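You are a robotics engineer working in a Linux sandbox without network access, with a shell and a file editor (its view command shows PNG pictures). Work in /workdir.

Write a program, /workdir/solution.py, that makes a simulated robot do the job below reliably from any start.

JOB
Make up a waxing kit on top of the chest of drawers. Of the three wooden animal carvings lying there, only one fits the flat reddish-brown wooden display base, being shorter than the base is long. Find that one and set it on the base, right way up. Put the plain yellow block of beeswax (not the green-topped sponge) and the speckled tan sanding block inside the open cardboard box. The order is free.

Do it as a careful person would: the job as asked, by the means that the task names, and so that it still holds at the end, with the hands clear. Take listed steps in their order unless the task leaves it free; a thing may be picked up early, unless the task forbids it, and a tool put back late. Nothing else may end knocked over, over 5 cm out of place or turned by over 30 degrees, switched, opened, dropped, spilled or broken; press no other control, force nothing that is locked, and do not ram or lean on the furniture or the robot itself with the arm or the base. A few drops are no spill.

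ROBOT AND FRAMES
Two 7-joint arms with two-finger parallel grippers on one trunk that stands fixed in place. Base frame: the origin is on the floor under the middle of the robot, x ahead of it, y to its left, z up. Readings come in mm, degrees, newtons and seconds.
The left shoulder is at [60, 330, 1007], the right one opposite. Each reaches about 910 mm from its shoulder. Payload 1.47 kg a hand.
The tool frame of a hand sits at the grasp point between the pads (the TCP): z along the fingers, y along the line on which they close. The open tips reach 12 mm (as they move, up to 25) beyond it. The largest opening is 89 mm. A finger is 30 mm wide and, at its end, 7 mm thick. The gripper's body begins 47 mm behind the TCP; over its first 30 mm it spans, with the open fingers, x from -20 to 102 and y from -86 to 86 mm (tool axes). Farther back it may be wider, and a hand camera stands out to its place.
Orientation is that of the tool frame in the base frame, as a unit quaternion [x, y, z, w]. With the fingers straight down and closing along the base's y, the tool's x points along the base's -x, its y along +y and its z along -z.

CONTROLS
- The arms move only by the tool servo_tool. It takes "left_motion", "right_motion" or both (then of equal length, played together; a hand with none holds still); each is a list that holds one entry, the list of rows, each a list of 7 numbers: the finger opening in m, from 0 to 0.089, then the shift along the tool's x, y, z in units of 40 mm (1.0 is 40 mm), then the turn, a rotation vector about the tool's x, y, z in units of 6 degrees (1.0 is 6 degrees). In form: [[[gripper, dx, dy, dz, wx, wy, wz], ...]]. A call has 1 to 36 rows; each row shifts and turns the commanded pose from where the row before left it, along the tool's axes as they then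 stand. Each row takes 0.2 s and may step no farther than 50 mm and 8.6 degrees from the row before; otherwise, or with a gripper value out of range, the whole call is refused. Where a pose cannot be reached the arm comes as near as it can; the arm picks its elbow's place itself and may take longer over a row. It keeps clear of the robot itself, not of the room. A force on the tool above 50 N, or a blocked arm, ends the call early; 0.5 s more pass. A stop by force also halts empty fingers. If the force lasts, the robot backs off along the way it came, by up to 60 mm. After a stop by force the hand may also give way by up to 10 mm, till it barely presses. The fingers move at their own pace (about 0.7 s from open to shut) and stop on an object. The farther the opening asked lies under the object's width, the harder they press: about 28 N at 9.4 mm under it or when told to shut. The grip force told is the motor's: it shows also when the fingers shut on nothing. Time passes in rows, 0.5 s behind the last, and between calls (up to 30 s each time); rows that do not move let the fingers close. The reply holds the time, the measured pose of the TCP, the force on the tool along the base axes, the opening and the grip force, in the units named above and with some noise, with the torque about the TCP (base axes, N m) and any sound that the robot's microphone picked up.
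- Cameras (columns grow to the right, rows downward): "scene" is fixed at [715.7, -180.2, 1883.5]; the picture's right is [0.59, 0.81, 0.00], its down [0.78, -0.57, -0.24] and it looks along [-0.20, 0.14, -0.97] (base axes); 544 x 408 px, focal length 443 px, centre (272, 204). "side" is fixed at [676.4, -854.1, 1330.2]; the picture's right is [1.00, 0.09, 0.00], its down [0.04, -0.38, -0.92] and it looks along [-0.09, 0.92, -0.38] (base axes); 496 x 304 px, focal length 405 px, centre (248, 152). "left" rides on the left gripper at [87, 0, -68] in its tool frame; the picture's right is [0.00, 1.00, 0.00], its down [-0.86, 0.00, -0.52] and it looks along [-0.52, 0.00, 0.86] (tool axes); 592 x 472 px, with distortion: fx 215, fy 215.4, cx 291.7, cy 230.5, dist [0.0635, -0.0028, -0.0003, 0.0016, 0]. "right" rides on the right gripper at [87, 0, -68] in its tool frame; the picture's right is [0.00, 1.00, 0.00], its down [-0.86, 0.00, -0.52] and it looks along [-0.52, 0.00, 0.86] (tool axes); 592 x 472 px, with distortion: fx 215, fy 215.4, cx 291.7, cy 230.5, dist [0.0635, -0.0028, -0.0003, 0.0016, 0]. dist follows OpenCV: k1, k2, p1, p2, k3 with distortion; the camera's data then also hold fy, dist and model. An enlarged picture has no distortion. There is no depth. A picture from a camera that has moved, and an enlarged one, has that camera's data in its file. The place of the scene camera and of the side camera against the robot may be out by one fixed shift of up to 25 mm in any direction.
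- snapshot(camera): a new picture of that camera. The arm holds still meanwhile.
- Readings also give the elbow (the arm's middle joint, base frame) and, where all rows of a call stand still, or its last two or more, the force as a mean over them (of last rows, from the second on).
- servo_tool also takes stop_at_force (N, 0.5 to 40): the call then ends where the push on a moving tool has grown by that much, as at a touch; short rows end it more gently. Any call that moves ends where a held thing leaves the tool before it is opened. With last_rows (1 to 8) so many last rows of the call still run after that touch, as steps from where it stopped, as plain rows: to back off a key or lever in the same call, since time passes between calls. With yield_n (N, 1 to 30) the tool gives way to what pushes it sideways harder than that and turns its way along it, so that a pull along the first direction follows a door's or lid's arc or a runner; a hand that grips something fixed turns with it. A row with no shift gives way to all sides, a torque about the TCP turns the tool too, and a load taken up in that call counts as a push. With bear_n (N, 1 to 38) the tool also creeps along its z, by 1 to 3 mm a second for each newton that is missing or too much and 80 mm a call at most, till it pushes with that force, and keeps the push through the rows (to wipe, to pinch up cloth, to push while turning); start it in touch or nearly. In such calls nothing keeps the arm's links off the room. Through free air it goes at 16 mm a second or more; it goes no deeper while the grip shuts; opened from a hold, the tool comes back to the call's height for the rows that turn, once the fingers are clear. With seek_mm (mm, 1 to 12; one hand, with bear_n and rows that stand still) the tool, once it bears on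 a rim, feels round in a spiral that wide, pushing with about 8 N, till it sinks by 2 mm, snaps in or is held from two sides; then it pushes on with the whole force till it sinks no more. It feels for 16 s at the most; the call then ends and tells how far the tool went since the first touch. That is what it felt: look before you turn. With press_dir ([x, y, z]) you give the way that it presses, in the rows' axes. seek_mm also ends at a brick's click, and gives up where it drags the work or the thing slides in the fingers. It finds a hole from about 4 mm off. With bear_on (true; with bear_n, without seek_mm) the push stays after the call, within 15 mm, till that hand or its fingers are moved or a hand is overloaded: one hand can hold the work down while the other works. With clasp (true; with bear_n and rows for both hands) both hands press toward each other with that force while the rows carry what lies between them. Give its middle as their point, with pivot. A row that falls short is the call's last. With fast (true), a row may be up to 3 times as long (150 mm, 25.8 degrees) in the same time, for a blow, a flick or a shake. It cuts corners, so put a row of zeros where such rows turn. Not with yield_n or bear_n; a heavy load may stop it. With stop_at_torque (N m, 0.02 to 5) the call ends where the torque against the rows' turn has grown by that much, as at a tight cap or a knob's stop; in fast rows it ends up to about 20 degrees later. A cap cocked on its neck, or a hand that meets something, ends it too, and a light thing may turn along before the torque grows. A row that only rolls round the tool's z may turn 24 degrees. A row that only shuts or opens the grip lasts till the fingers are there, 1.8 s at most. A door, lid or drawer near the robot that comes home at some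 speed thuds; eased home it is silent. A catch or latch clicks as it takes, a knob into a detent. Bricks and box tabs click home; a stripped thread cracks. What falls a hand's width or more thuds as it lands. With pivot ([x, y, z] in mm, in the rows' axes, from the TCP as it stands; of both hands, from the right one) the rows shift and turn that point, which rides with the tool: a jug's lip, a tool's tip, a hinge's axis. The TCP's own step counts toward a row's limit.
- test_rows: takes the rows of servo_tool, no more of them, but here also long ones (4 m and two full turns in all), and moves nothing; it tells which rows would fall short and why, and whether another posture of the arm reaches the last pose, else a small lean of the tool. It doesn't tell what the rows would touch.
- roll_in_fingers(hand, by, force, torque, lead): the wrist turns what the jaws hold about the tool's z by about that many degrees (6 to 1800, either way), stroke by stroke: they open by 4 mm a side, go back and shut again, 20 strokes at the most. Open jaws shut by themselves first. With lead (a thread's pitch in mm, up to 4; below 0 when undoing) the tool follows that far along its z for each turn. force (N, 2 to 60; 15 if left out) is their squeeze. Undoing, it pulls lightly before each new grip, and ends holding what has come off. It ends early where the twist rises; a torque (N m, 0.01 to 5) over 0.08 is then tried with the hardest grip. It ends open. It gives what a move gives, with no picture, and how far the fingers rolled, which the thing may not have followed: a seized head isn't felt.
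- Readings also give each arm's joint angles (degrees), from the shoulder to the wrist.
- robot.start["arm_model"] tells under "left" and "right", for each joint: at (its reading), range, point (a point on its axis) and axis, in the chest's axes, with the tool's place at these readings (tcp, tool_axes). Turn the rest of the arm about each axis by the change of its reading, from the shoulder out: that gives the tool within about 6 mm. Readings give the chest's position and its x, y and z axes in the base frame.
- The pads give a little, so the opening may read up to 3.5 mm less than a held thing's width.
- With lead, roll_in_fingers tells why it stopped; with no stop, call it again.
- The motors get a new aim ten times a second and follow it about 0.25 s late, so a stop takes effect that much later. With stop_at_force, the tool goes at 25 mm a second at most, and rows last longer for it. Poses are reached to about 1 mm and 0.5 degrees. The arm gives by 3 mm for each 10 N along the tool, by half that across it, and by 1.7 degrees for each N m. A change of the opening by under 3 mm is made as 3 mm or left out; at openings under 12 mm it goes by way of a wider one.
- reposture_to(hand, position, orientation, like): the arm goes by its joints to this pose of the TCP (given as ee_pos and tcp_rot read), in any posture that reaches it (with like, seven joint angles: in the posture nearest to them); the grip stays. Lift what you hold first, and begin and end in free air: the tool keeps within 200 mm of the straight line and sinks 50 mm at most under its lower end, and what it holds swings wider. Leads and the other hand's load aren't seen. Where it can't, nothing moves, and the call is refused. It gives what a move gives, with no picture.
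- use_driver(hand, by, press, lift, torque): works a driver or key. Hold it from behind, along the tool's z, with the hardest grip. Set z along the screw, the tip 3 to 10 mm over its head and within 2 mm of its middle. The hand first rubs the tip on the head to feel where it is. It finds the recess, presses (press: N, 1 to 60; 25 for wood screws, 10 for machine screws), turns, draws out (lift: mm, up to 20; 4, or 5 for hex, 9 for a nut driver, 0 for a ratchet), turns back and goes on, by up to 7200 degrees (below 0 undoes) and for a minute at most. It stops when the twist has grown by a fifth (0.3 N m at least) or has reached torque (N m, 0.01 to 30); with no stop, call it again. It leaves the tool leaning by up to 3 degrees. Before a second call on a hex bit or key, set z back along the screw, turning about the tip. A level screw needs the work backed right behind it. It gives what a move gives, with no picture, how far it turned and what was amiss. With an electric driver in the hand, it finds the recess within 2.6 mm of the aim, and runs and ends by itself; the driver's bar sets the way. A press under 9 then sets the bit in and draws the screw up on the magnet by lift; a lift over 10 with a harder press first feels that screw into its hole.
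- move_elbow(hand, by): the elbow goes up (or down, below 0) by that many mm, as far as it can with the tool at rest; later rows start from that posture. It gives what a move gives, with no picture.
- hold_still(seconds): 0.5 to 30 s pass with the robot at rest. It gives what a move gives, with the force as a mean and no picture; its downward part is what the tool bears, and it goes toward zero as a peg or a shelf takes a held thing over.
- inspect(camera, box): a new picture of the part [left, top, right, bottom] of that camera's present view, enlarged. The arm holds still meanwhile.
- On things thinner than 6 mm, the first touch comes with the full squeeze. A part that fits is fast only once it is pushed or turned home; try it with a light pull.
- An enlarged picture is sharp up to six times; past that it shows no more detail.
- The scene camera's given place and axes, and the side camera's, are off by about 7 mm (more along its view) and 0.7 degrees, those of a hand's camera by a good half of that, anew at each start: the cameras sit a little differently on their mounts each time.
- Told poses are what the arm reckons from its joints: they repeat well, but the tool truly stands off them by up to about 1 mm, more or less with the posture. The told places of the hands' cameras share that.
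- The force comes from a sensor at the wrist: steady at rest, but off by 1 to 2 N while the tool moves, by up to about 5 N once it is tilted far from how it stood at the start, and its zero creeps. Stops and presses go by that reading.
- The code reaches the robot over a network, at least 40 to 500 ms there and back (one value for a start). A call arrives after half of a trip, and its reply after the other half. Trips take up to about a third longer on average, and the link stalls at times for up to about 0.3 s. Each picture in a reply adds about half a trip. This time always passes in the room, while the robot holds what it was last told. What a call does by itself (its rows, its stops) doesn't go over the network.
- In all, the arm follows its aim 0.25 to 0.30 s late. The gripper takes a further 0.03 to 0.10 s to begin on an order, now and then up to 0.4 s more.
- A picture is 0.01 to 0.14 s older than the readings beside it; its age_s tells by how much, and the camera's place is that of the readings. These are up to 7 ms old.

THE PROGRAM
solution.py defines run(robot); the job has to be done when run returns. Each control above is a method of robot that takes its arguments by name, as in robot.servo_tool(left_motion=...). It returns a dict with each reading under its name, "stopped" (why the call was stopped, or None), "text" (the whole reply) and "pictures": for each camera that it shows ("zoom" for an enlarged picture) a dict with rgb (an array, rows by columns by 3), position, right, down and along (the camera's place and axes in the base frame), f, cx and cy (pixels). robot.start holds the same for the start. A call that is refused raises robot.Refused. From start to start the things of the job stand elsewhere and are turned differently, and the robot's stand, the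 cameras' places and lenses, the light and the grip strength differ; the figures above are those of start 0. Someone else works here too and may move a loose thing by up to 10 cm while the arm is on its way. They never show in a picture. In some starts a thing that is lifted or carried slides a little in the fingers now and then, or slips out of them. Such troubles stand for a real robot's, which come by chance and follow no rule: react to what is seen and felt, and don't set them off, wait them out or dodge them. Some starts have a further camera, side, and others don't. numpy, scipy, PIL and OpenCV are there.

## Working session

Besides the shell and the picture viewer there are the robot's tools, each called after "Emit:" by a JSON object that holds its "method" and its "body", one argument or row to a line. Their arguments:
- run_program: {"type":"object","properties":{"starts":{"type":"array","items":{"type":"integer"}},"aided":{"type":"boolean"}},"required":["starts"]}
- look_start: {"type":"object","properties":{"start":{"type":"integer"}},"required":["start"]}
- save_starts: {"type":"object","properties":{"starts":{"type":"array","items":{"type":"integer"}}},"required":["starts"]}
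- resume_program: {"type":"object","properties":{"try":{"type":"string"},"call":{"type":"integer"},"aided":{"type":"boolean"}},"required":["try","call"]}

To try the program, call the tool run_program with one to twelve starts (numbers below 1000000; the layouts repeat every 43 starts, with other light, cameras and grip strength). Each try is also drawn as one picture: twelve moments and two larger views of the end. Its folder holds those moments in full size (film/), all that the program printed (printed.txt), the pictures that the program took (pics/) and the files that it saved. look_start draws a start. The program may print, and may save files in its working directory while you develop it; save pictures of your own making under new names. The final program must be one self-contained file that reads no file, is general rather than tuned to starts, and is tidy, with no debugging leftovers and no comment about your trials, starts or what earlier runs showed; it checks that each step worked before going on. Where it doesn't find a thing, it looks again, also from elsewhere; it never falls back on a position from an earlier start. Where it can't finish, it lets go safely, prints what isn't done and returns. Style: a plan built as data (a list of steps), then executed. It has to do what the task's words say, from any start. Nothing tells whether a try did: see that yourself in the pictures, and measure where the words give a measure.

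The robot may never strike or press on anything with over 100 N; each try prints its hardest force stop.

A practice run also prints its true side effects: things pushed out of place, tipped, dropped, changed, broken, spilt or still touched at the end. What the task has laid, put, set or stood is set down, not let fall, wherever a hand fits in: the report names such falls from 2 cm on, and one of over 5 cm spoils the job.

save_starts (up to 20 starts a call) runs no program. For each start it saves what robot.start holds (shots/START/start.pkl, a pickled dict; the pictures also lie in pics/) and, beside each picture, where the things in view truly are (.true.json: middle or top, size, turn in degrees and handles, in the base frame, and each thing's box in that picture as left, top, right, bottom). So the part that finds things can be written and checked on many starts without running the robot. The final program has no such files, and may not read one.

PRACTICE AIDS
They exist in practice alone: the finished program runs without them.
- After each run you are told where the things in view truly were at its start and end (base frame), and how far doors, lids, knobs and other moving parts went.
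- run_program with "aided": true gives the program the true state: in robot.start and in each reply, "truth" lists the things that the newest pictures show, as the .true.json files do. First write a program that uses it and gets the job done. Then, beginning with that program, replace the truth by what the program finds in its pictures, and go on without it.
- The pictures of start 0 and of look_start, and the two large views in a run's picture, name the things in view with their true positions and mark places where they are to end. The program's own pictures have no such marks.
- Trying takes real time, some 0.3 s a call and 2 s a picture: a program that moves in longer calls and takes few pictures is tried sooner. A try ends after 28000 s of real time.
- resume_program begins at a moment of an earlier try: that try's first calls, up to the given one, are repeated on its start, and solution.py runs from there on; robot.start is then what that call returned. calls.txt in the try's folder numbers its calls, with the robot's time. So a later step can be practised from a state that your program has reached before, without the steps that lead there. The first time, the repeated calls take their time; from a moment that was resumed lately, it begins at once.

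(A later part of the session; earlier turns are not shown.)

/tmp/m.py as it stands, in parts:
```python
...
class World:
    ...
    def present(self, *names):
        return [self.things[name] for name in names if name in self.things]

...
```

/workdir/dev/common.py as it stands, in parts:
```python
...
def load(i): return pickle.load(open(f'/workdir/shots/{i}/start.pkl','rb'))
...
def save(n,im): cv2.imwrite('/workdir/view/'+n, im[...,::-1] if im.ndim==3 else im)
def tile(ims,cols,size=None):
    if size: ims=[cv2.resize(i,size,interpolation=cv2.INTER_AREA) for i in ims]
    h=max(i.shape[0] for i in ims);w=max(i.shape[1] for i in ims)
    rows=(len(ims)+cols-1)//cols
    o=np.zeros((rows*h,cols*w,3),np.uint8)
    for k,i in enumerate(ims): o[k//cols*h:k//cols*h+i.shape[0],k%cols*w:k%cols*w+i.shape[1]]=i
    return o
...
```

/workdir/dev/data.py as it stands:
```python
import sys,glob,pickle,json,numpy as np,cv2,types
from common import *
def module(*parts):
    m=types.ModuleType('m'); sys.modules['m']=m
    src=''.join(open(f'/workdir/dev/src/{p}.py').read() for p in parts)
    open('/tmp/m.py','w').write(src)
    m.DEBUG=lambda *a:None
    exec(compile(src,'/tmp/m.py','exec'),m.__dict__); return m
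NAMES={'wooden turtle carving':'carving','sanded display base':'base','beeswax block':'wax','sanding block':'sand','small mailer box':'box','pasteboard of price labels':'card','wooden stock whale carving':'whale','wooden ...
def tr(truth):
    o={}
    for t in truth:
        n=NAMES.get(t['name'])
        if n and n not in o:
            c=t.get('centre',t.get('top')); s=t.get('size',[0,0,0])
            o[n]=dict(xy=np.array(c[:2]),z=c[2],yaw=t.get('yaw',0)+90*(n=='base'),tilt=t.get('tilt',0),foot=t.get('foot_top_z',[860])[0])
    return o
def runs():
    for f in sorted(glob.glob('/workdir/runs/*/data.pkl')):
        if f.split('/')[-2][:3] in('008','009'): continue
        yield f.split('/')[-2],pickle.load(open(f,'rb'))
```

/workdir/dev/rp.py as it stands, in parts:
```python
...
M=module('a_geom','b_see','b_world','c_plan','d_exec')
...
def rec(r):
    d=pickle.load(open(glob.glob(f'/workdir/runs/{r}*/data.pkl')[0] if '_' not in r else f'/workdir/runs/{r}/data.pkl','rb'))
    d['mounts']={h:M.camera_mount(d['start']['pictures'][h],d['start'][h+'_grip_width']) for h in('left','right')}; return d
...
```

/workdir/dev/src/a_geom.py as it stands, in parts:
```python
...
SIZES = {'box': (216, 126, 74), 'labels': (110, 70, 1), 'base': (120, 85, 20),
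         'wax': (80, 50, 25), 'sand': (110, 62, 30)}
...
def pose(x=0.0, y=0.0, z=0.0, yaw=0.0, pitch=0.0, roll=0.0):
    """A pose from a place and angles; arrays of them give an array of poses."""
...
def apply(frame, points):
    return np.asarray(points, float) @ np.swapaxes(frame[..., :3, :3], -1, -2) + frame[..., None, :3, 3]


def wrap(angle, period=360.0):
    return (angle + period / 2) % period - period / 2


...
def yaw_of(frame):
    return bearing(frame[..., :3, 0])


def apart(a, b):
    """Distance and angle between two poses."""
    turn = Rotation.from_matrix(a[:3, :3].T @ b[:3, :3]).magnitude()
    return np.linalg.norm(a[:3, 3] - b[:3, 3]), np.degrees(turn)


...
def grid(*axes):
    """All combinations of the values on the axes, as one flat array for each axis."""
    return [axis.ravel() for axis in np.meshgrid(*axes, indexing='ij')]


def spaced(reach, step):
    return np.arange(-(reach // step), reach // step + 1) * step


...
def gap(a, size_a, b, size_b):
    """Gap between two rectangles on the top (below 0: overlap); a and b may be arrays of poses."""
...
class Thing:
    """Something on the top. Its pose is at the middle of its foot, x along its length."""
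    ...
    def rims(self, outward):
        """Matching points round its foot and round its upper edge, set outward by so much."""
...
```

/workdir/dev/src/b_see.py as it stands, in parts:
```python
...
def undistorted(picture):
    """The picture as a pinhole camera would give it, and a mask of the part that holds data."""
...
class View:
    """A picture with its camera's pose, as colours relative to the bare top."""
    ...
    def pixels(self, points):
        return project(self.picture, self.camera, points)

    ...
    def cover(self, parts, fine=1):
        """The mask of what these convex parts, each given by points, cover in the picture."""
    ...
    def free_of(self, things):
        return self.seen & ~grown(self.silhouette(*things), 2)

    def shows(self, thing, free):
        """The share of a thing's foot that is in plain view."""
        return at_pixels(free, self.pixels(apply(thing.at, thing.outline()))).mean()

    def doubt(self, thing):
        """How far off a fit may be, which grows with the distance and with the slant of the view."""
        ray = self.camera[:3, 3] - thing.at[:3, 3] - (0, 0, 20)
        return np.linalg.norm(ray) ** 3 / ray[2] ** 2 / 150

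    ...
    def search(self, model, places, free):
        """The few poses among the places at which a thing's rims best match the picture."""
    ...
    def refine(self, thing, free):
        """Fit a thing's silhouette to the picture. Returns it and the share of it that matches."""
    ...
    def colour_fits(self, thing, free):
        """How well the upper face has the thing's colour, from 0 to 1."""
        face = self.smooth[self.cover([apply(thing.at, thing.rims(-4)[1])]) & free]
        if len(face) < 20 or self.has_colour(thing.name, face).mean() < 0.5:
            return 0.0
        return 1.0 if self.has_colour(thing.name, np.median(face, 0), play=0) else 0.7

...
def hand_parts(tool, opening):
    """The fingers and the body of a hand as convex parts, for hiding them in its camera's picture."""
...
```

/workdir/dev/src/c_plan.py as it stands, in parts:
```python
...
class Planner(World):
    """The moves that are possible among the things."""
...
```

Emit:
{"method": "run_program", "body": {
  "starts": [103,217,349,458,572,689,731,846,955,1064,1187,1293]
}}

```text
start 103: the program ran to its end; ended at 309 s after 149 calls; force stops 0; side effects: none; picture: runs/022_start103/film.png
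truly, at the start (base frame, mm): wooden turtle carving middle [629.0, 251.0, 872.0], turned -101.0 degrees; sanded display base middle [813.0, 231.0, 870.0], turned 156.0 degrees; beeswax block middle [574.0, -233.0, 872.0], turned 145.0 degrees; small mailer box top [869.0, 19.0, 863.0], turned -131.0 degrees; sanding block middle [558.0, -365.0, 875.0], turned 169.0 degrees; turtle price label middle [572.0, 47.0, 861.0], turned -90.0 degrees; dolphin price label middle [572.0, -3.0, 861.0], turned -90.0 degrees; pasteboard of price labels middle [588.0, 22.0, 861.0], turned 0.0 degrees; whale price label middle [604.0, 47.0, 861.0], turned -90.0 degrees
truly, at the end (base frame, mm): wooden turtle carving middle [814.0, 231.0, 892.0], turned 54.0 degrees; sanded display base middle [813.0, 231.0, 870.0], turned 156.0 degrees; beeswax block middle [911.0, 62.0, 876.0], turned -178.0 degrees; small mailer box top [869.0, 21.0, 863.0], turned -131.0 degrees; sanding block middle [843.0, -11.0, 879.0], turned -171.0 degrees
truly, parts that move: small mailer box front long flap turns from 0 (shut) to 110 (open) degrees: 104 at the start, 93.5 to 104 on the way, 100.7 at the end; small mailer box second short flap turns from 0 (shut) to 110 (open) degrees: 102 at the start, 102 to 102.1 on the way, 102.1 at the end; small mailer box back long flap turns from 0 (shut) to 110 (open) degrees: 100 at the start, 100 to 100.5 on the way, 100.5 at the end; small mailer box first short flap turns from 0 (shut) to 110 (open) degrees: 98 at the start, 98 to 101.2 on the way, 101.2 at the end; top chest drawer slides from 0 (shut) to 393 (open) mm: 0 at the start, 0 to 0 on the way, 0 at the end
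Trying to set the carving that fits on the display base: the fingers closed to 0 mm on the short carving.
The waxing kit is made up.

start 217: the program ran to its end; ended at 694 s after 414 calls; force stops 0; side effects: wax was dropped, not set down; beeswax block was let fall 5 cm into its place; picture: runs/022_start217/film.png
truly, at the start (base frame, mm): wooden turtle carving middle [565.0, 30.0, 872.0], turned -105.0 degrees; sanded display base middle [730.0, 115.0, 870.0], turned 0.0 degrees; beeswax block middle [559.0, -241.0, 872.0], turned 126.0 degrees; small mailer box top [850.0, -325.0, 863.0], turned 24.0 degrees; sanding block middle [666.0, -211.0, 875.0], turned 87.0 degrees; dolphin price label middle [572.0, -150.0, 861.0], turned -90.0 degrees; turtle price label middle [572.0, -100.0, 861.0], turned -90.0 degrees; pasteboard of price labels middle [588.0, -125.0, 861.0], turned 0.0 degrees; shark price label middle [604.0, -150.0, 861.0], turned -90.0 degrees; whale price label middle [604.0, -100.0, 861.0], turned -90.0 degrees
truly, at the end (base frame, mm): wooden turtle carving middle [731.0, 116.0, 892.0], turned -90.0 degrees; sanded display base middle [730.0, 115.0, 870.0], turned 0.0 degrees; beeswax block middle [569.0, -112.0, 874.0], turned 70.0 degrees; small mailer box top [848.0, -325.0, 863.0], turned 23.0 degrees; sanding block middle [812.0, -343.0, 879.0], turned -16.0 degrees
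truly, parts that move: small mailer box back long flap turns from 0 (shut) to 110 (open) degrees: 100 at the start, 100 to 101.5 on the way, 101 at the end; small mailer box first short flap turns from 0 (shut) to 110 (open) degrees: 98 at the start, 98 to 98.1 on the way, 98.1 at the end; small mailer box front long flap turns from 0 (shut) to 110 (open) degrees: 104 at the start, 104 to 104.4 on the way, 104.4 at the end; top chest drawer slides from 0 (shut) to 393 (open) mm: 0 at the start, 0 to 0 on the way, 0 at the end; second chest drawer slides from 0 (shut) to 393 (open) mm: 0 at the start, 0 to 0 on the way, 0 at the end; small mailer box second short flap turns from 0 (shut) to 110 (open) degrees: 102 at the start, 102 to 102.1 on the way, 102.1 at the end
Trying to put the sanding block in the box: the beeswax slipped out of the fingers.
Trying to put the sanding block in the box: the beeswax was not found.
Trying to put the beeswax in the box: the beeswax is not to be seen where it was.
Trying to put the beeswax in the box: the beeswax is not to be seen where it was.
Trying to put the beeswax in the box: the beeswax is not to be seen where it was.
Trying to put the beeswax in the box: the beeswax is not to be seen where it was.
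Trying to put the beeswax in the box: the beeswax is not to be seen where it was.
Trying to put the beeswax in the box: the beeswax is not to be seen where it was.
Trying to put the beeswax in the box: the beeswax is not to be seen where it was.
Trying to put the beeswax in the box: the beeswax is not to be seen where it was.
Trying to put the beeswax in the box: the beeswax is not to be seen where it was.
Trying to put the beeswax in the box: the beeswax is not to be seen where it was.
Trying to put the beeswax in the box: the beeswax is not to be seen where it was.
Trying to put the beeswax in the box: the beeswax is not to be seen where it was.
The beeswax slipped from the hand and lies where it fell.
Not done: put the beeswax in the box.

start 349: the program ran to its end; ended at 310 s after 171 calls; force stops 0; side effects: none; picture: runs/022_start349/film.png
truly, at the start (base frame, mm): wooden turtle carving middle [555.0, 176.0, 872.0], turned -156.0 degrees; sanded display base middle [697.0, 145.0, 870.0], turned -104.0 degrees; beeswax block middle [607.0, -203.0, 872.0], turned -92.0 degrees; small mailer box top [882.0, -60.0, 863.0], turned 76.0 degrees; sanding block middle [714.0, -327.0, 875.0], turned -24.0 degrees; turtle price label middle [572.0, -60.0, 861.0], turned -90.0 degrees; wooden stock whale carving middle [630.0, 305.0, 879.0], turned 0.0 degrees; dolphin price label middle [572.0, -110.0, 861.0], turned -90.0 degrees; whale price label middle [604.0, -60.0, 861.0], turned -90.0 degrees; pasteboard of price labels middle [588.0, -85.0, 861.0], turned 0.0 degrees; shark price label middle [604.0, -110.0, 861.0], turned -90.0 degrees
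truly, at the end (base frame, mm): wooden turtle carving middle [702.0, 144.0, 892.0], turned 165.0 degrees; sanded display base middle [697.0, 145.0, 870.0], turned -104.0 degrees; beeswax block middle [899.0, -5.0, 876.0], turned -151.0 degrees; small mailer box top [881.0, -62.0, 863.0], turned 76.0 degrees; sanding block middle [873.0, -101.0, 879.0], turned 37.0 degrees
truly, parts that move: small mailer box back long flap turns from 0 (shut) to 110 (open) degrees: 100 at the start, 100 to 100.1 on the way, 100.1 at the end; small mailer box second short flap turns from 0 (shut) to 110 (open) degrees: 102 at the start, 102 to 102.7 on the way, 102.7 at the end; small mailer box first short flap turns from 0 (shut) to 110 (open) degrees: 98 at the start, 98 to 101.5 on the way, 101.1 at the end; small mailer box front long flap turns from 0 (shut) to 110 (open) degrees: 104 at the start, 104 to 105.2 on the way, 105.2 at the end; top chest drawer slides from 0 (shut) to 393 (open) mm: 0 at the start, 0 to 0 on the way, 0 at the end; second chest drawer slides from 0 (shut) to 393 (open) mm: 0 at the start, 0 to 0 on the way, 0 at the end
Trying to put the sanding block in the box: the beeswax slipped out of the fingers.
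Trying to put the sanding block in the box: the beeswax slipped out of the fingers.
The waxing kit is made up.

start 458: the program ran to its end; ended at 291 s after 154 calls; force stops 0; side effects: none; picture: runs/022_start458/film.png
truly, at the start (base frame, mm): wooden turtle carving middle [532.0, 161.0, 872.0], turned 94.0 degrees; sanded display base middle [826.0, 182.0, 870.0], turned -61.0 degrees; beeswax block middle [613.0, -123.0, 872.0], turned -61.0 degrees; small mailer box top [855.0, -49.0, 863.0], turned 3.0 degrees; sanding block middle [776.0, -264.0, 875.0], turned 32.0 degrees; turtle price label middle [532.0, 5.0, 861.0], turned -90.0 degrees; dolphin price label middle [532.0, -45.0, 861.0], turned -90.0 degrees; whale price label middle [564.0, 5.0, 861.0], turned -90.0 degrees; pasteboard of price labels middle [548.0, -20.0, 861.0], turned 0.0 degrees; shark price label middle [564.0, -45.0, 861.0], turned -90.0 degrees
truly, at the end (base frame, mm): wooden turtle carving middle [831.0, 185.0, 892.0], turned -152.0 degrees; sanded display base middle [826.0, 182.0, 870.0], turned -61.0 degrees; beeswax block middle [913.0, -44.0, 876.0], turned 50.0 degrees; small mailer box top [855.0, -50.0, 863.0], turned 3.0 degrees; sanding block middle [815.0, -52.0, 879.0], turned 42.0 degrees
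truly, parts that move: small mailer box first short flap turns from 0 (shut) to 110 (open) degrees: 98 at the start, 98 to 98.1 on the way, 98.1 at the end; small mailer box back long flap turns from 0 (shut) to 110 (open) degrees: 100 at the start, 100 to 102.5 on the way, 101.4 at the end; small mailer box front long flap turns from 0 (shut) to 110 (open) degrees: 104 at the start, 103.9 to 104.1 on the way, 104.1 at the end; small mailer box second short flap turns from 0 (shut) to 110 (open) degrees: 102 at the start, 102 to 102.1 on the way, 102.1 at the end; top chest drawer slides from 0 (shut) to 393 (open) mm: 0 at the start, 0 to 0 on the way, 0 at the end
The waxing kit is made up.

start 572: the program ran to its end; ended at 332 s after 183 calls; force stops 0; side effects: none; picture: runs/022_start572/film.png
truly, at the start (base frame, mm): wooden turtle carving middle [588.0, 123.0, 872.0], turned -153.0 degrees; sanded display base middle [745.0, 137.0, 870.0], turned 57.0 degrees; beeswax block middle [574.0, -236.0, 872.0], turned 41.0 degrees; small mailer box top [819.0, -85.0, 863.0], turned -22.0 degrees; sanding block middle [751.0, -368.0, 875.0], turned 80.0 degrees; turtle price label middle [572.0, -53.0, 861.0], turned -90.0 degrees; small mailer box first short flap middle [713.0, -42.0, 969.0], turned to 98.0 degrees (shut 0.0, open 110.0); whale price label middle [604.0, -53.0, 861.0], turned -90.0 degrees; pasteboard of price labels middle [588.0, -78.0, 861.0], turned 0.0 degrees; dolphin price label middle [572.0, -103.0, 861.0], turned -90.0 degrees
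truly, at the end (base frame, mm): wooden turtle carving middle [751.0, 135.0, 892.0], turned 146.0 degrees; sanded display base middle [745.0, 137.0, 870.0], turned 57.0 degrees; beeswax block middle [873.0, -108.0, 876.0], turned 23.0 degrees; small mailer box top [817.0, -89.0, 863.0], turned -23.0 degrees; sanding block middle [780.0, -71.0, 879.0], turned 17.0 degrees
truly, parts that move: small mailer box first short flap turns from 0 (shut) to 110 (open) degrees: 98 at the start, 98 to 102.1 on the way, 102.1 at the end; small mailer box back long flap turns from 0 (shut) to 110 (open) degrees: 100 at the start, 100 to 101.9 on the way, 101.9 at the end; small mailer box front long flap turns from 0 (shut) to 110 (open) degrees: 104 at the start, 104 to 104.1 on the way, 104.1 at the end; small mailer box second short flap turns from 0 (shut) to 110 (open) degrees: 102 at the start, 102 to 102.1 on the way, 102.1 at the end; top chest drawer slides from 0 (shut) to 393 (open) mm: 0 at the start, 0 to 0 on the way, 0 at the end
Trying to put the sanding block in the box: the fingers met something on the way to the sanding block.
The waxing kit is made up.

start 689: the program ran to its end; ended at 309 s after 164 calls; force stops 0; side effects: none; picture: runs/022_start689/film.png
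truly, at the start (base frame, mm): wooden turtle carving middle [575.0, 112.0, 872.0], turned 178.0 degrees; sanded display base middle [761.0, 145.0, 870.0], turned 33.0 degrees; beeswax block middle [541.0, -374.0, 872.0], turned 106.0 degrees; small mailer box top [832.0, -142.0, 863.0], turned -27.0 degrees; sanding block middle [762.0, -335.0, 875.0], turned 106.0 degrees; turtle price label middle [572.0, -48.0, 861.0], turned -90.0 degrees; whale price label middle [604.0, -48.0, 861.0], turned -90.0 degrees; small mailer box first short flap middle [730.0, -90.0, 969.0], turned to 98.0 degrees (shut 0.0, open 110.0); pasteboard of price labels middle [588.0, -73.0, 861.0], turned 0.0 degrees; dolphin price label middle [572.0, -98.0, 861.0], turned -90.0 degrees; shark price label middle [604.0, -98.0, 861.0], turned -90.0 degrees
truly, at the end (base frame, mm): wooden turtle carving middle [764.0, 142.0, 892.0], turned 122.0 degrees; sanded display base middle [761.0, 145.0, 870.0], turned 34.0 degrees; beeswax block middle [884.0, -163.0, 876.0], turned -161.0 degrees; small mailer box top [830.0, -141.0, 863.0], turned -27.0 degrees; sanding block middle [795.0, -121.0, 879.0], turned 13.0 degrees
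truly, parts that move: small mailer box first short flap turns from 0 (shut) to 110 (open) degrees: 98 at the start, 98 to 101.2 on the way, 100.9 at the end; small mailer box front long flap turns from 0 (shut) to 110 (open) degrees: 104 at the start, 104 to 104.1 on the way, 104.1 at the end; small mailer box back long flap turns from 0 (shut) to 110 (open) degrees: 100 at the start, 100 to 100.8 on the way, 100.8 at the end; small mailer box second short flap turns from 0 (shut) to 110 (open) degrees: 102 at the start, 102 to 102 on the way, 102 at the end; top chest drawer slides from 0 (shut) to 393 (open) mm: 0 at the start, 0 to 0 on the way, 0 at the end; second chest drawer slides from 0 (shut) to 393 (open) mm: 0 at the start, 0 to 0 on the way, 0 at the end
The waxing kit is made up.

start 731: the program ran to its end; ended at 352 s after 172 calls; force stops 0; side effects: none; picture: runs/022_start731/film.png
truly, at the start (base frame, mm): wooden turtle carving middle [541.0, 139.0, 872.0], turned -35.0 degrees; sanded display base middle [700.0, 126.0, 870.0], turned 31.0 degrees; beeswax block middle [618.0, -212.0, 872.0], turned -72.0 degrees; small mailer box top [854.0, -121.0, 863.0], turned 124.0 degrees; sanding block middle [658.0, -303.0, 875.0], turned 2.0 degrees; dolphin price label middle [572.0, -112.0, 861.0], turned -90.0 degrees
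truly, at the end (base frame, mm): wooden turtle carving middle [700.0, 128.0, 892.0], turned -60.0 degrees; sanded display base middle [700.0, 126.0, 870.0], turned 31.0 degrees; beeswax block middle [823.0, -72.0, 889.0], turned -104.0 degrees; small mailer box top [850.0, -122.0, 863.0], turned 123.0 degrees; sanding block middle [874.0, -157.0, 879.0], turned 84.0 degrees
truly, parts that move: small mailer box second short flap turns from 0 (shut) to 110 (open) degrees: 102 at the start, 100.6 to 102 on the way, 100.7 at the end; small mailer box back long flap turns from 0 (shut) to 110 (open) degrees: 100 at the start, 100 to 100.1 on the way, 100.1 at the end; small mailer box front long flap turns from 0 (shut) to 110 (open) degrees: 104 at the start, 104 to 104.2 on the way, 104.2 at the end; small mailer box first short flap turns from 0 (shut) to 110 (open) degrees: 98 at the start, 98 to 98.1 on the way, 98.1 at the end; top chest drawer slides from 0 (shut) to 393 (open) mm: 0 at the start, 0 to 0 on the way, 0 at the end; second chest drawer slides from 0 (shut) to 393 (open) mm: 0 at the start, 0 to 0 on the way, 0 at the end
Trying to put the sanding block in the box: the beeswax slipped out of the fingers.
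The waxing kit is made up.

start 846: the program ran to its end; ended at 410 s after 219 calls; force stops 0; side effects: none; picture: runs/022_start846/film.png
truly, at the start (base frame, mm): wooden turtle carving middle [604.0, 6.0, 872.0], turned -151.0 degrees; sanded display base middle [780.0, 105.0, 870.0], turned 0.0 degrees; beeswax block middle [652.0, -236.0, 872.0], turned 166.0 degrees; small mailer box top [831.0, -113.0, 863.0], turned 48.0 degrees; sanding block middle [598.0, -388.0, 875.0], turned -163.0 degrees
truly, at the end (base frame, mm): wooden turtle carving middle [783.0, 101.0, 892.0], turned 102.0 degrees; sanded display base middle [780.0, 105.0, 870.0], turned 0.0 degrees; beeswax block middle [874.0, -76.0, 876.0], turned -179.0 degrees; small mailer box top [830.0, -114.0, 863.0], turned 48.0 degrees; sanding block middle [805.0, -145.0, 879.0], turned -172.0 degrees
truly, parts that move: small mailer box back long flap turns from 0 (shut) to 110 (open) degrees: 100 at the start, 100 to 101.1 on the way, 100.9 at the end; small mailer box first short flap turns from 0 (shut) to 110 (open) degrees: 98 at the start, 98 to 98 on the way, 98 at the end; small mailer box front long flap turns from 0 (shut) to 110 (open) degrees: 104 at the start, 104 to 104.1 on the way, 104.1 at the end; small mailer box second short flap turns from 0 (shut) to 110 (open) degrees: 102 at the start, 102 to 102.1 on the way, 102.1 at the end; top chest drawer slides from 0 (shut) to 393 (open) mm: 0 at the start, 0 to 0 on the way, 0 at the end
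Trying to put the beeswax in the box: the beeswax slipped out of the fingers.
The waxing kit is made up.

start 955: the program ran to its end; ended at 347 s after 183 calls; force stops 0; side effects: none; picture: runs/022_start955/film.png
truly, at the start (base frame, mm): wooden turtle carving middle [637.0, 81.0, 872.0], turned -148.0 degrees; sanded display base middle [793.0, 81.0, 870.0], turned 125.0 degrees; beeswax block middle [814.0, -304.0, 872.0], turned 99.0 degrees; small mailer box top [849.0, -124.0, 863.0], turned -78.0 degrees; sanding block middle [651.0, -365.0, 875.0], turned 180.0 degrees
truly, at the end (base frame, mm): wooden turtle carving middle [798.0, 84.0, 892.0], turned -157.0 degrees; sanded display base middle [793.0, 81.0, 870.0], turned 125.0 degrees; beeswax block middle [843.0, -66.0, 876.0], turned 55.0 degrees; small mailer box top [851.0, -125.0, 863.0], turned -78.0 degrees; sanding block middle [860.0, -161.0, 879.0], turned -118.0 degrees
truly, parts that move: small mailer box first short flap turns from 0 (shut) to 110 (open) degrees: 98 at the start, 98 to 99.7 on the way, 99.7 at the end; small mailer box front long flap turns from 0 (shut) to 110 (open) degrees: 104 at the start, 104 to 104.1 on the way, 104.1 at the end; small mailer box second short flap turns from 0 (shut) to 110 (open) degrees: 102 at the start, 99.7 to 102 on the way, 99.7 at the end; small mailer box back long flap turns from 0 (shut) to 110 (open) degrees: 100 at the start, 100 to 101.3 on the way, 101.3 at the end; top chest drawer slides from 0 (shut) to 393 (open) mm: 0 at the start, 0 to 0 on the way, 0 at the end; second chest drawer slides from 0 (shut) to 393 (open) mm: 0 at the start, 0 to 0 on the way, 0 at the end
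The waxing kit is made up.

start 1064: the program ran to its end; ended at 428 s after 233 calls; force stops 0; side effects: none; picture: runs/022_start1064/film.png
truly, at the start (base frame, mm): wooden turtle carving middle [358.0, 513.0, 872.0], turned 92.0 degrees; sanded display base middle [463.0, 725.0, 870.0], turned 54.0 degrees; beeswax block middle [531.0, 443.0, 872.0], turned -39.0 degrees; small mailer box top [771.0, 520.0, 863.0], turned -39.0 degrees; sanding block middle [721.0, 208.0, 875.0], turned 114.0 degrees; whale price label middle [431.0, 438.0, 861.0], turned -45.0 degrees; turtle price label middle [408.0, 415.0, 861.0], turned -45.0 degrees; pasteboard of price labels middle [437.0, 409.0, 861.0], turned 45.0 degrees; shark price label middle [466.0, 402.0, 861.0], turned -45.0 degrees; dolphin price label middle [443.0, 380.0, 861.0], turned -45.0 degrees; small mailer box first short flap middle [681.0, 592.0, 969.0], turned to 98.0 degrees (shut 0.0, open 110.0); small mailer box front long flap middle [726.0, 464.0, 973.0], turned to 104.0 degrees (shut 0.0, open 110.0)
truly, at the end (base frame, mm): wooden turtle carving middle [466.0, 723.0, 892.0], turned 139.0 degrees; sanded display base middle [463.0, 725.0, 870.0], turned 54.0 degrees; beeswax block middle [820.0, 488.0, 876.0], turned 8.0 degrees; small mailer box top [770.0, 521.0, 863.0], turned -39.0 degrees; sanding block middle [740.0, 547.0, 879.0], turned -179.0 degrees; dolphin price label middle [443.0, 380.0, 861.0], turned -45.0 degrees; turtle price label middle [408.0, 415.0, 861.0], turned -45.0 degrees; pasteboard of price labels middle [437.0, 409.0, 861.0], turned 45.0 degrees; shark price label middle [466.0, 402.0, 861.0], turned -45.0 degrees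; whale price label middle [431.0, 438.0, 861.0], turned -45.0 degrees
truly, parts that move: small mailer box first short flap turns from 0 (shut) to 110 (open) degrees: 98 at the start, 98 to 101.4 on the way, 101.2 at the end; small mailer box front long flap turns from 0 (shut) to 110 (open) degrees: 104 at the start, 104 to 104.1 on the way, 104.1 at the end; small mailer box second short flap turns from 0 (shut) to 110 (open) degrees: 102 at the start, 102 to 102.1 on the way, 102.1 at the end; small mailer box back long flap turns from 0 (shut) to 110 (open) degrees: 100 at the start, 100 to 101.8 on the way, 101.8 at the end; top chest drawer slides from 0 (shut) to 393 (open) mm: 0 at the start, 0 to 0 on the way, 0 at the end; second chest drawer slides from 0 (shut) to 393 (open) mm: 0 at the start, 0 to 0 on the way, 0 at the end
Trying to put the sanding block in the box: the sanding block slipped out of the fingers.
Trying to put the sanding block in the box: the sanding block slipped out of the fingers.
Trying to put the sanding block in the box: the sanding block slipped out of the fingers.
Trying to put the sanding block in the box: the sanding block is not where it was.
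Trying to put the beeswax in the box: the beeswax slipped out of the fingers.
Trying to put the beeswax in the box: the beeswax slipped out of the fingers.
The waxing kit is made up.

start 1187: the program ran to its end; ended at 302 s after 164 calls; force stops 0; side effects: none; picture: runs/022_start1187/film.png
truly, at the start (base frame, mm): wooden turtle carving middle [565.0, 78.0, 872.0], turned -69.0 degrees; sanded display base middle [798.0, 215.0, 870.0], turned -84.0 degrees; beeswax block middle [748.0, -213.0, 872.0], turned -139.0 degrees; small mailer box top [846.0, -53.0, 863.0], turned 174.0 degrees; sanding block middle [631.0, -313.0, 875.0], turned -57.0 degrees; dolphin price label middle [572.0, -66.0, 861.0], turned -90.0 degrees; turtle price label middle [572.0, -16.0, 861.0], turned -90.0 degrees; pasteboard of price labels middle [588.0, -41.0, 861.0], turned 0.0 degrees; shark price label middle [604.0, -66.0, 861.0], turned -90.0 degrees; whale price label middle [604.0, -16.0, 861.0], turned -90.0 degrees; small mailer box second short flap middle [730.0, -41.0, 968.0], turned to 102.0 degrees (shut 0.0, open 110.0)
truly, at the end (base frame, mm): wooden turtle carving middle [796.0, 214.0, 892.0], turned 9.0 degrees; sanded display base middle [798.0, 215.0, 870.0], turned -84.0 degrees; beeswax block middle [904.0, -60.0, 876.0], turned -138.0 degrees; small mailer box top [846.0, -59.0, 863.0], turned 174.0 degrees; sanding block middle [807.0, -54.0, 879.0], turned 34.0 degrees
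truly, parts that move: small mailer box second short flap turns from 0 (shut) to 110 (open) degrees: 102 at the start, 100.6 to 102 on the way, 100.6 at the end; small mailer box front long flap turns from 0 (shut) to 110 (open) degrees: 104 at the start, 104 to 104.1 on the way, 104.1 at the end; small mailer box back long flap turns from 0 (shut) to 110 (open) degrees: 100 at the start, 100 to 102 on the way, 102 at the end; small mailer box first short flap turns from 0 (shut) to 110 (open) degrees: 98 at the start, 97.8 to 99.4 on the way, 99.4 at the end; top chest drawer slides from 0 (shut) to 393 (open) mm: 0 at the start, 0 to 0 on the way, 0 at the end
Trying to put the sanding block in the box: something is in the way under the beeswax.
The waxing kit is made up.

start 1293: the program ran to its end; ended at 378 s after 218 calls; force stops 0; side effects: none; picture: runs/022_start1293/film.png
truly, at the start (base frame, mm): wooden turtle carving middle [594.0, 294.0, 872.0], turned -2.0 degrees; sanded display base middle [812.0, 266.0, 870.0], turned -95.0 degrees; beeswax block middle [639.0, -86.0, 872.0], turned 100.0 degrees; small mailer box top [872.0, -59.0, 863.0], turned 171.0 degrees; sanding block middle [586.0, -302.0, 875.0], turned 29.0 degrees; turtle price label middle [572.0, 53.0, 861.0], turned -90.0 degrees; dolphin price label middle [572.0, 3.0, 861.0], turned -90.0 degrees; pasteboard of price labels middle [588.0, 28.0, 861.0], turned 0.0 degrees; whale price label middle [604.0, 53.0, 861.0], turned -90.0 degrees; shark price label middle [604.0, 3.0, 861.0], turned -90.0 degrees
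truly, at the end (base frame, mm): wooden turtle carving middle [812.0, 267.0, 892.0], turned -2.0 degrees; sanded display base middle [812.0, 266.0, 870.0], turned -95.0 degrees; beeswax block middle [932.0, -66.0, 876.0], turned 38.0 degrees; small mailer box top [870.0, -62.0, 863.0], turned 171.0 degrees; sanding block middle [832.0, -54.0, 879.0], turned 30.0 degrees
truly, parts that move: small mailer box second short flap turns from 0 (shut) to 110 (open) degrees: 102 at the start, 100.8 to 102 on the way, 100.8 at the end; small mailer box front long flap turns from 0 (shut) to 110 (open) degrees: 104 at the start, 104 to 104.5 on the way, 104.5 at the end; small mailer box back long flap turns from 0 (shut) to 110 (open) degrees: 100 at the start, 100 to 100.1 on the way, 100.1 at the end; top chest drawer slides from 0 (shut) to 393 (open) mm: 0 at the start, 0 to 0 on the way, 0 at the end; second chest drawer slides from 0 (shut) to 393 (open) mm: 0 at the start, 0 to 0 on the way, 0 at the end; small mailer box first short flap turns from 0 (shut) to 110 (open) degrees: 97.2 at the start, 97.2 to 97.2 on the way, 97.2 at the end
Trying to set the carving that fits on the display base: the short carving is not to be seen where it was.
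Trying to put the sanding block in the box: the beeswax slipped out of the fingers.
Trying to put the sanding block in the box: the sanding block slipped out of the fingers.
The waxing kit is made up.
```

View /workdir/runs/022_start217/film.png

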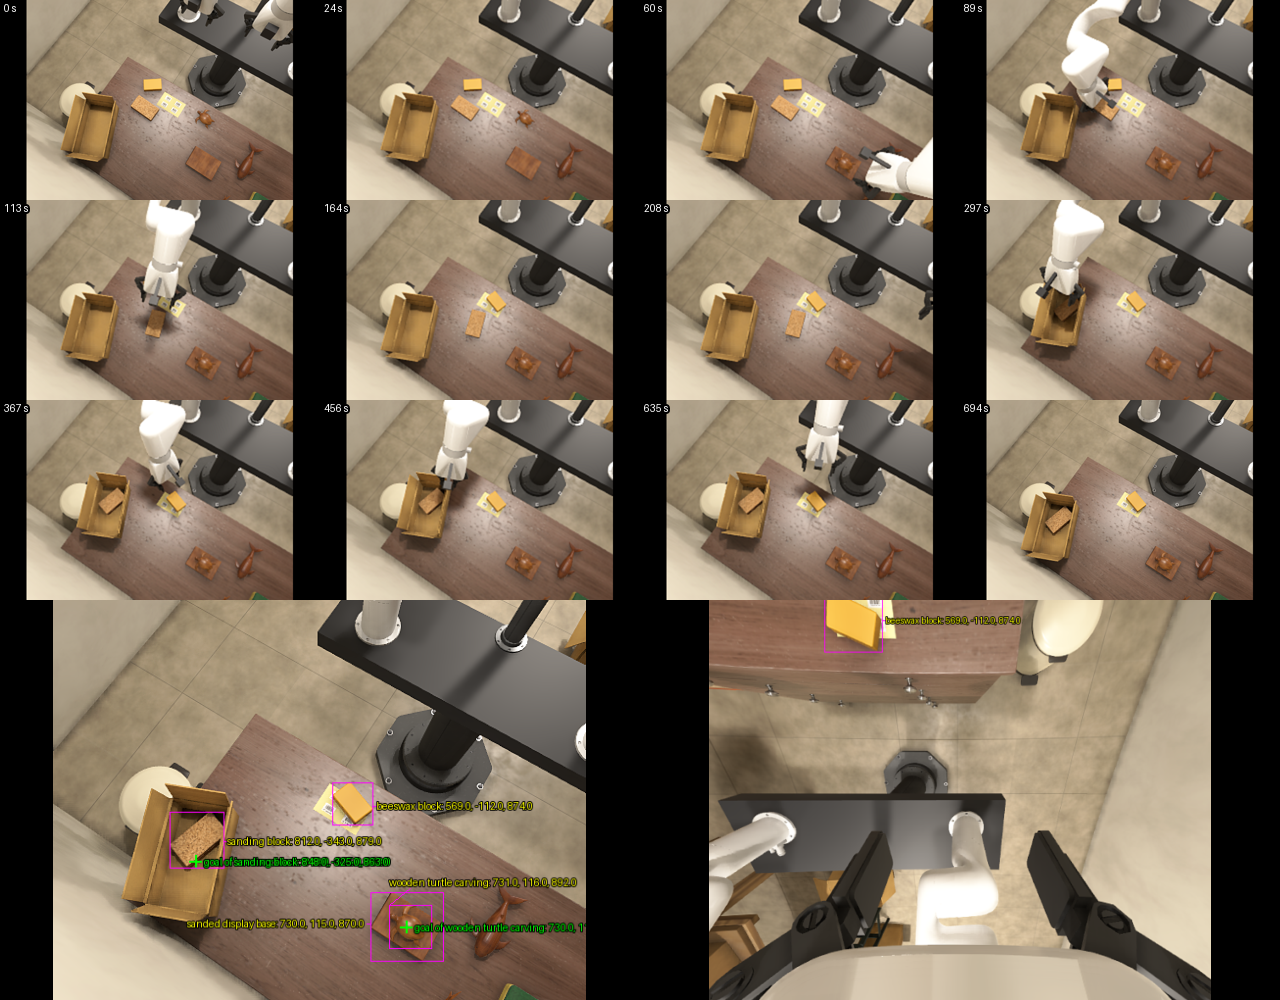

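View /workdir/runs/022_start731/film.png

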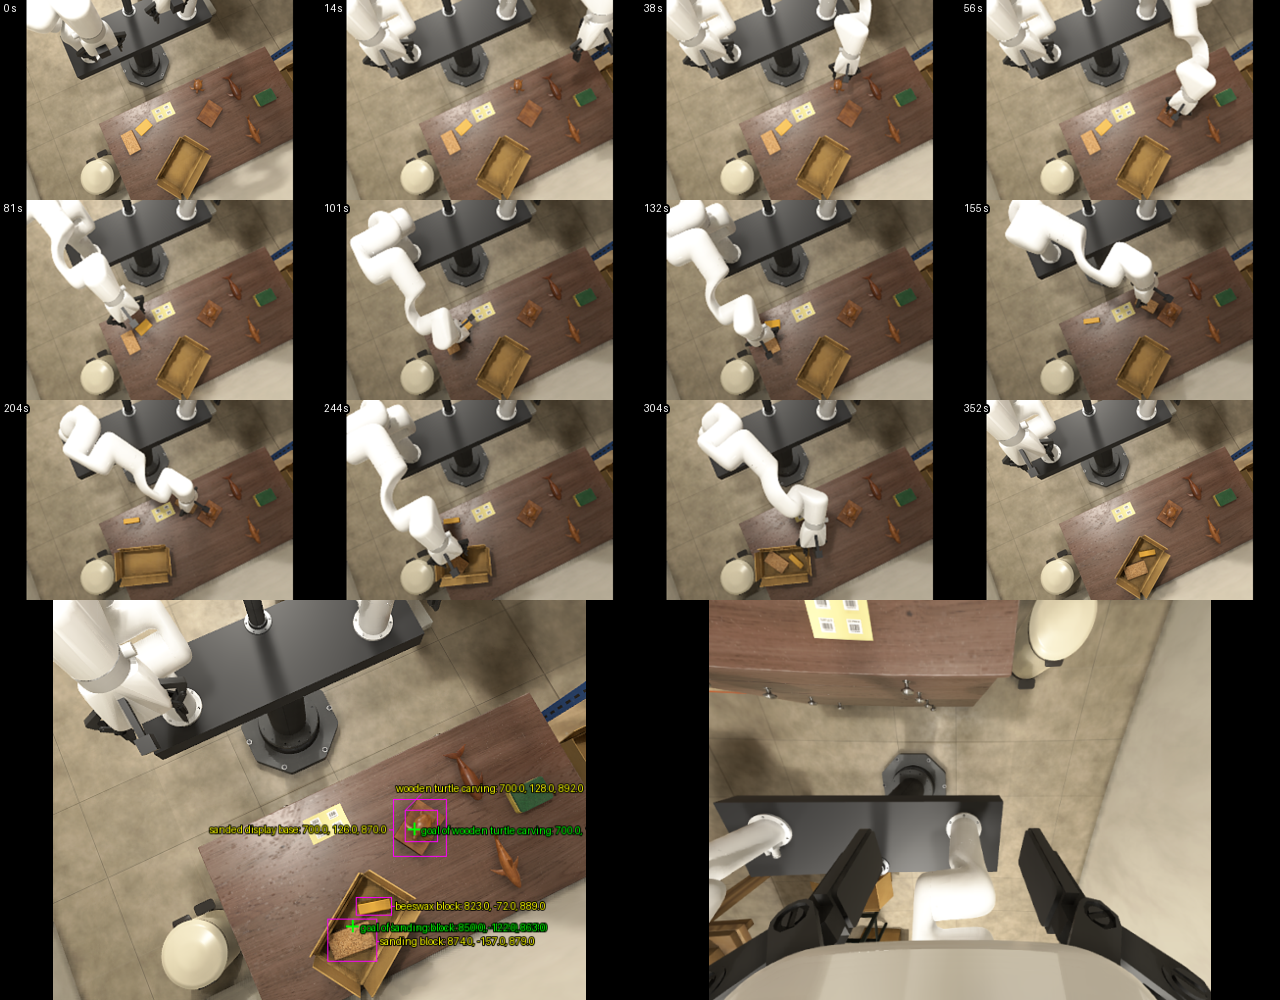

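```bash
cd /workdir/runs; ls 022_start217 022_start217/pics | head -80 | tr '\n' ' '; head -5 022_start217/calls.txt | cut -c1-300; cat 022_start217/pics/$(ls 022_start217/pics | grep json | sed -n 12p)
```

```text
022_start217: calls.txt film film.png pics printed.txt solution.py  022_start217/pics: 000_left.json 000_left.png 000_right.json 000_right.png 000_scene.json 000_scene.png 000_side.json 000_side.png 001_scene.json 001_scene.png 006_left.json 006_left.png 009_left.json 009_left.png 014_right.json 014_right.png 019_left.json 019_left.png 023_left.json 023_left.png 027_left.json 027_left.png 035_left.json 035_left.png 047_left.json 047_left.png 052_right.json 052_right.png 056_right.json 056_right.png 059_right.json 059_right.png 064_right.json 064_right.png 081_right.json 081_right.png 085_right.json 085_right.png 098_right.json 098_right.png 102_right.json 102_right.png 105_right.json 105_right.png 110_left.json 110_left.png 114_right.json 114_right.png 119_left.json 119_left.png 123_right.json 123_right.png 127_right.json 127_right.png 131_left.json 131_left.png 135_left.json 135_left.png 139_right.json 139_right.png 143_right.json 143_right.png 147_left.json 147_left.png 151_left.json 151_left.png 155_right.json 155_right.png 158_right.json 158_right.png 162_right.json 1 0.3 s snapshot
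2 4.1 s reposture_to
3 8.5 s reposture_to
4 9.6 s hold_still
5 9.8 s snapshot
{"position": [731.2, 91.6, 1039.0], "right": [-1.0, 0.0064, 0.0024], "down": [0.0066, 0.9943, 0.106], "along": [-0.0017, 0.1061, -0.9943], "f": 215.0, "cx": 291.7, "cy": 230.5, "fy": 215.4, "dist": [0.0635, -0.0028, -0.0003, 0.0016, 0], "model": "radial", "age_s": 0.021}
```

```bash
cd /workdir/dev; cat > t_card.py <<'E'
from rp import *
import json,os
from PIL import Image
def picture(p):
    j=json.load(open(p)); j={k:(np.array(v) if isinstance(v,list) else v) for k,v in j.items()}; j['rgb']=np.array(Image.open(p[:-5]+'.png').convert('RGB')); return j
def views(run,first,last=9999):
    return [(os.path.basename(p)[:-5],picture(p)) for p in sorted(glob.glob(f'/workdir/runs/{run}/pics/*.json')) if first<=int(os.path.basename(p)[:3])<=last and 'scene' not in p]
if __name__=='__main__':
    wax=M.Thing('wax',M.pose(569,-112,861,70),M.SIZES['wax']); ims=[]
    for n,p in views('022_start217',95,270):
        v=M.View(p); u=v.pixels(wax.at[:3,3]+(0,0,12))
        if not(40<u[0]<550 and 40<u[1]<400) or v.doubt(wax)>3.5: continue
        f,s=v.refine(wax,v.seen); face=v.smooth[v.cover([M.apply(wax.at,wax.rims(-8)[1])])]
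        print(n,'doubt %.1f score %.2f col %.1f'%(v.doubt(wax),s,v.colour_fits(f,v.seen)),np.round(M.apart(f.at,wax.at),1),np.median(face,0).round(2))
        if n[:3] in('098','139','158') or v.doubt(wax)<1.3:
            c=lambda im:im[max(0,int(u[1])-110):int(u[1])+110,max(0,int(u[0])-130):int(u[0])+130]
            g=lambda a,k:np.dstack([np.clip(128+k*a,0,255).astype(np.uint8)]*3)
            ims+=[cv2.resize(c(x),(260,220)) for x in(M.undistorted(p)[0].astype(np.uint8),g(v.colour[...,0],300),g(v.colour[...,1],150),g(v.colour[...,2],100))]
    save('g.png',tile(ims[:16],4))
E
python t_card.py
```

```text
102_right doubt 2.1 score 0.87 col 1.0 [2.1 0.8] [0.06 0.83 0.12]
105_right doubt 2.1 score 0.86 col 1.0 [2.2 2. ] [0.06 0.83 0.12]
110_left doubt 2.8 score 0.95 col 1.0 [0.9 0.1] [-0.19  0.33  0.78]
114_right doubt 2.5 score 0.87 col 1.0 [1.9 0.5] [-0.31  0.44  0.66]
123_right doubt 2.9 score 0.92 col 1.0 [2.7 0.4] [0.06 0.82 0.14]
155_right doubt 2.9 score 0.93 col 1.0 [3.7 0.5] [-0.08  0.49  0.62]
168_right doubt 2.6 score 1.00 col 1.0 [2.5 0.6] [-0.08  0.57  0.54]
218_right doubt 2.9 score 0.95 col 1.0 [2.9 0.8] [0.07 0.83 0.13]
221_right doubt 2.1 score 0.98 col 1.0 [1.5 0.3] [-0.17  0.55  0.54]
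238_right doubt 1.1 score 0.81 col 1.0 [0.9 0.1] [-0.24  0.43  0.7 ]
248_right doubt 2.1 score 0.93 col 1.0 [2.  0.3] [-0.09  0.54  0.57]
251_right doubt 1.1 score 0.83 col 1.0 [1.  0.2] [-0.29  0.42  0.7 ]
261_right doubt 2.1 score 0.95 col 1.0 [1.8 0.3] [-0.23  0.54  0.56]
264_right doubt 1.1 score 0.83 col 1.0 [0.8 0.1] [-0.23  0.42  0.7 ]
```

View /workdir/view/g.png

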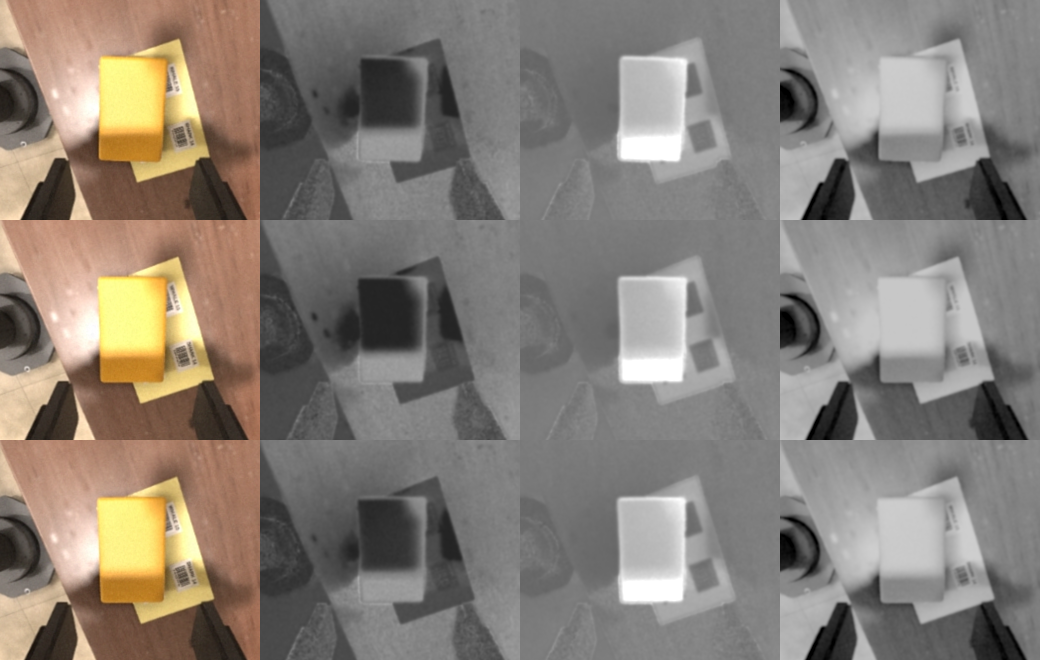

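```bash
cd /workdir/dev; cat > t_conf.py <<'E'
from rp import *
import multiprocessing as mp, os
def one(r):
    d=rec(r); out=[]
    for i,e in enumerate(d['data']):
        if 'before' not in e or 'labels' not in e['before'] or e.get('load'): continue
        W=M.Planner(M.Thing(**e['top']),{k:M.Thing(**{a:b for a,b in v.items() if a in M.Thing.__dataclass_fields__}) for k,v in e['before'].items()})
        L=W['labels']
        if any(M.gap(L.at,L.size,t.at,t.size)<0 for t in W.present('sand','wax','carving')): continue
        v=M.View(e['pic'],e['at']@d['mounts'][e['hand']],M.hand_parts(e['at'],e['width']))
        free=v.free_of(W.present('box'))
        if v.doubt(L)>7 or v.shows(L,free)<0.5: continue
        pl=L.xy+np.transpose(M.grid(M.spaced(40,5),M.spaced(40,5)))
        for n in('sand','wax','base'):
            l,w,h=M.SIZES[n]
            for k,size in enumerate([(l,w,h),(l,h,w),(w,h,l)][:1 if n=='base' else 3]):
                for g in v.search(M.Thing(n,M.pose(),size),pl,free):
                    f,s=v.refine(g,free)
                    if s>0: out.append((s,n,k,r,i,round(float(np.linalg.norm(f.xy-L.xy))),round(float(M.wrap(M.yaw_of(f.at)-M.yaw_of(L.at),180))),round(v.doubt(L),1)))
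        out.append((0,'view',0,r,i))
    return out
rs=sorted(os.path.basename(os.path.dirname(p)) for p in glob.glob('/workdir/runs/0[12]*/data.pkl') if p.split('/')[3]>='013')
with mp.Pool(2) as p: A=[x for o in p.imap(one,rs) for x in o]
print(sum(a[1]=='view' for a in A),'views')
for n in('sand','wax','base'):
    B=sorted((a for a in A if a[1]==n),reverse=True); print(n,len(B))
    for b in B[:14]: print('  %.2f'%b[0],*b[2:])
E
time python t_conf.py
```

```text
668 views
sand 342
  1.00 0 021_start38 19 8 0 2.7
  0.98 0 021_start38 9 8 0 2.7
  0.92 1 021_start38 19 18 0 2.7
  0.92 1 021_start38 9 18 -1 2.7
  0.90 0 021_start40 9 7 0 2.6
  0.88 0 021_start42 6 8 -1 3.2
  0.86 0 014_start12 25 14 0 2.9
  0.86 0 014_start12 24 14 0 2.9
  0.85 0 017_start21 17 8 0 4.5
  0.85 0 021_start40 13 7 0 2.6
  0.83 2 017_start22 67 33 -1 2.9
  0.83 2 018_start22 46 44 -88 2.9
  0.82 0 018_start22 46 5 0 2.9
  0.82 0 017_start22 67 3 0 2.9
wax 86
  0.60 2 020_start36 31 42 -6 2.7
  0.59 2 020_start36 32 47 -8 2.7
  0.57 0 020_start36 35 57 80 2.7
  0.55 0 020_start36 31 44 77 2.7
  0.52 1 020_start36 32 53 40 2.7
  0.51 2 020_start36 31 25 -86 2.7
  0.51 2 020_start36 26 47 -8 2.7
  0.51 1 020_start36 27 54 -79 2.2
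  0.50 2 020_start36 28 64 81 3.1
  0.49 2 020_start36 32 25 -86 2.7
  0.49 1 020_start36 26 33 -88 2.7
  0.49 0 020_start36 36 56 83 2.3
  0.49 1 020_start36 32 33 -88 2.7
  0.49 0 020_start36 32 47 77 2.7
base 0
real	0m40.412s
user	1m16.096s
sys	0m2.222s
```

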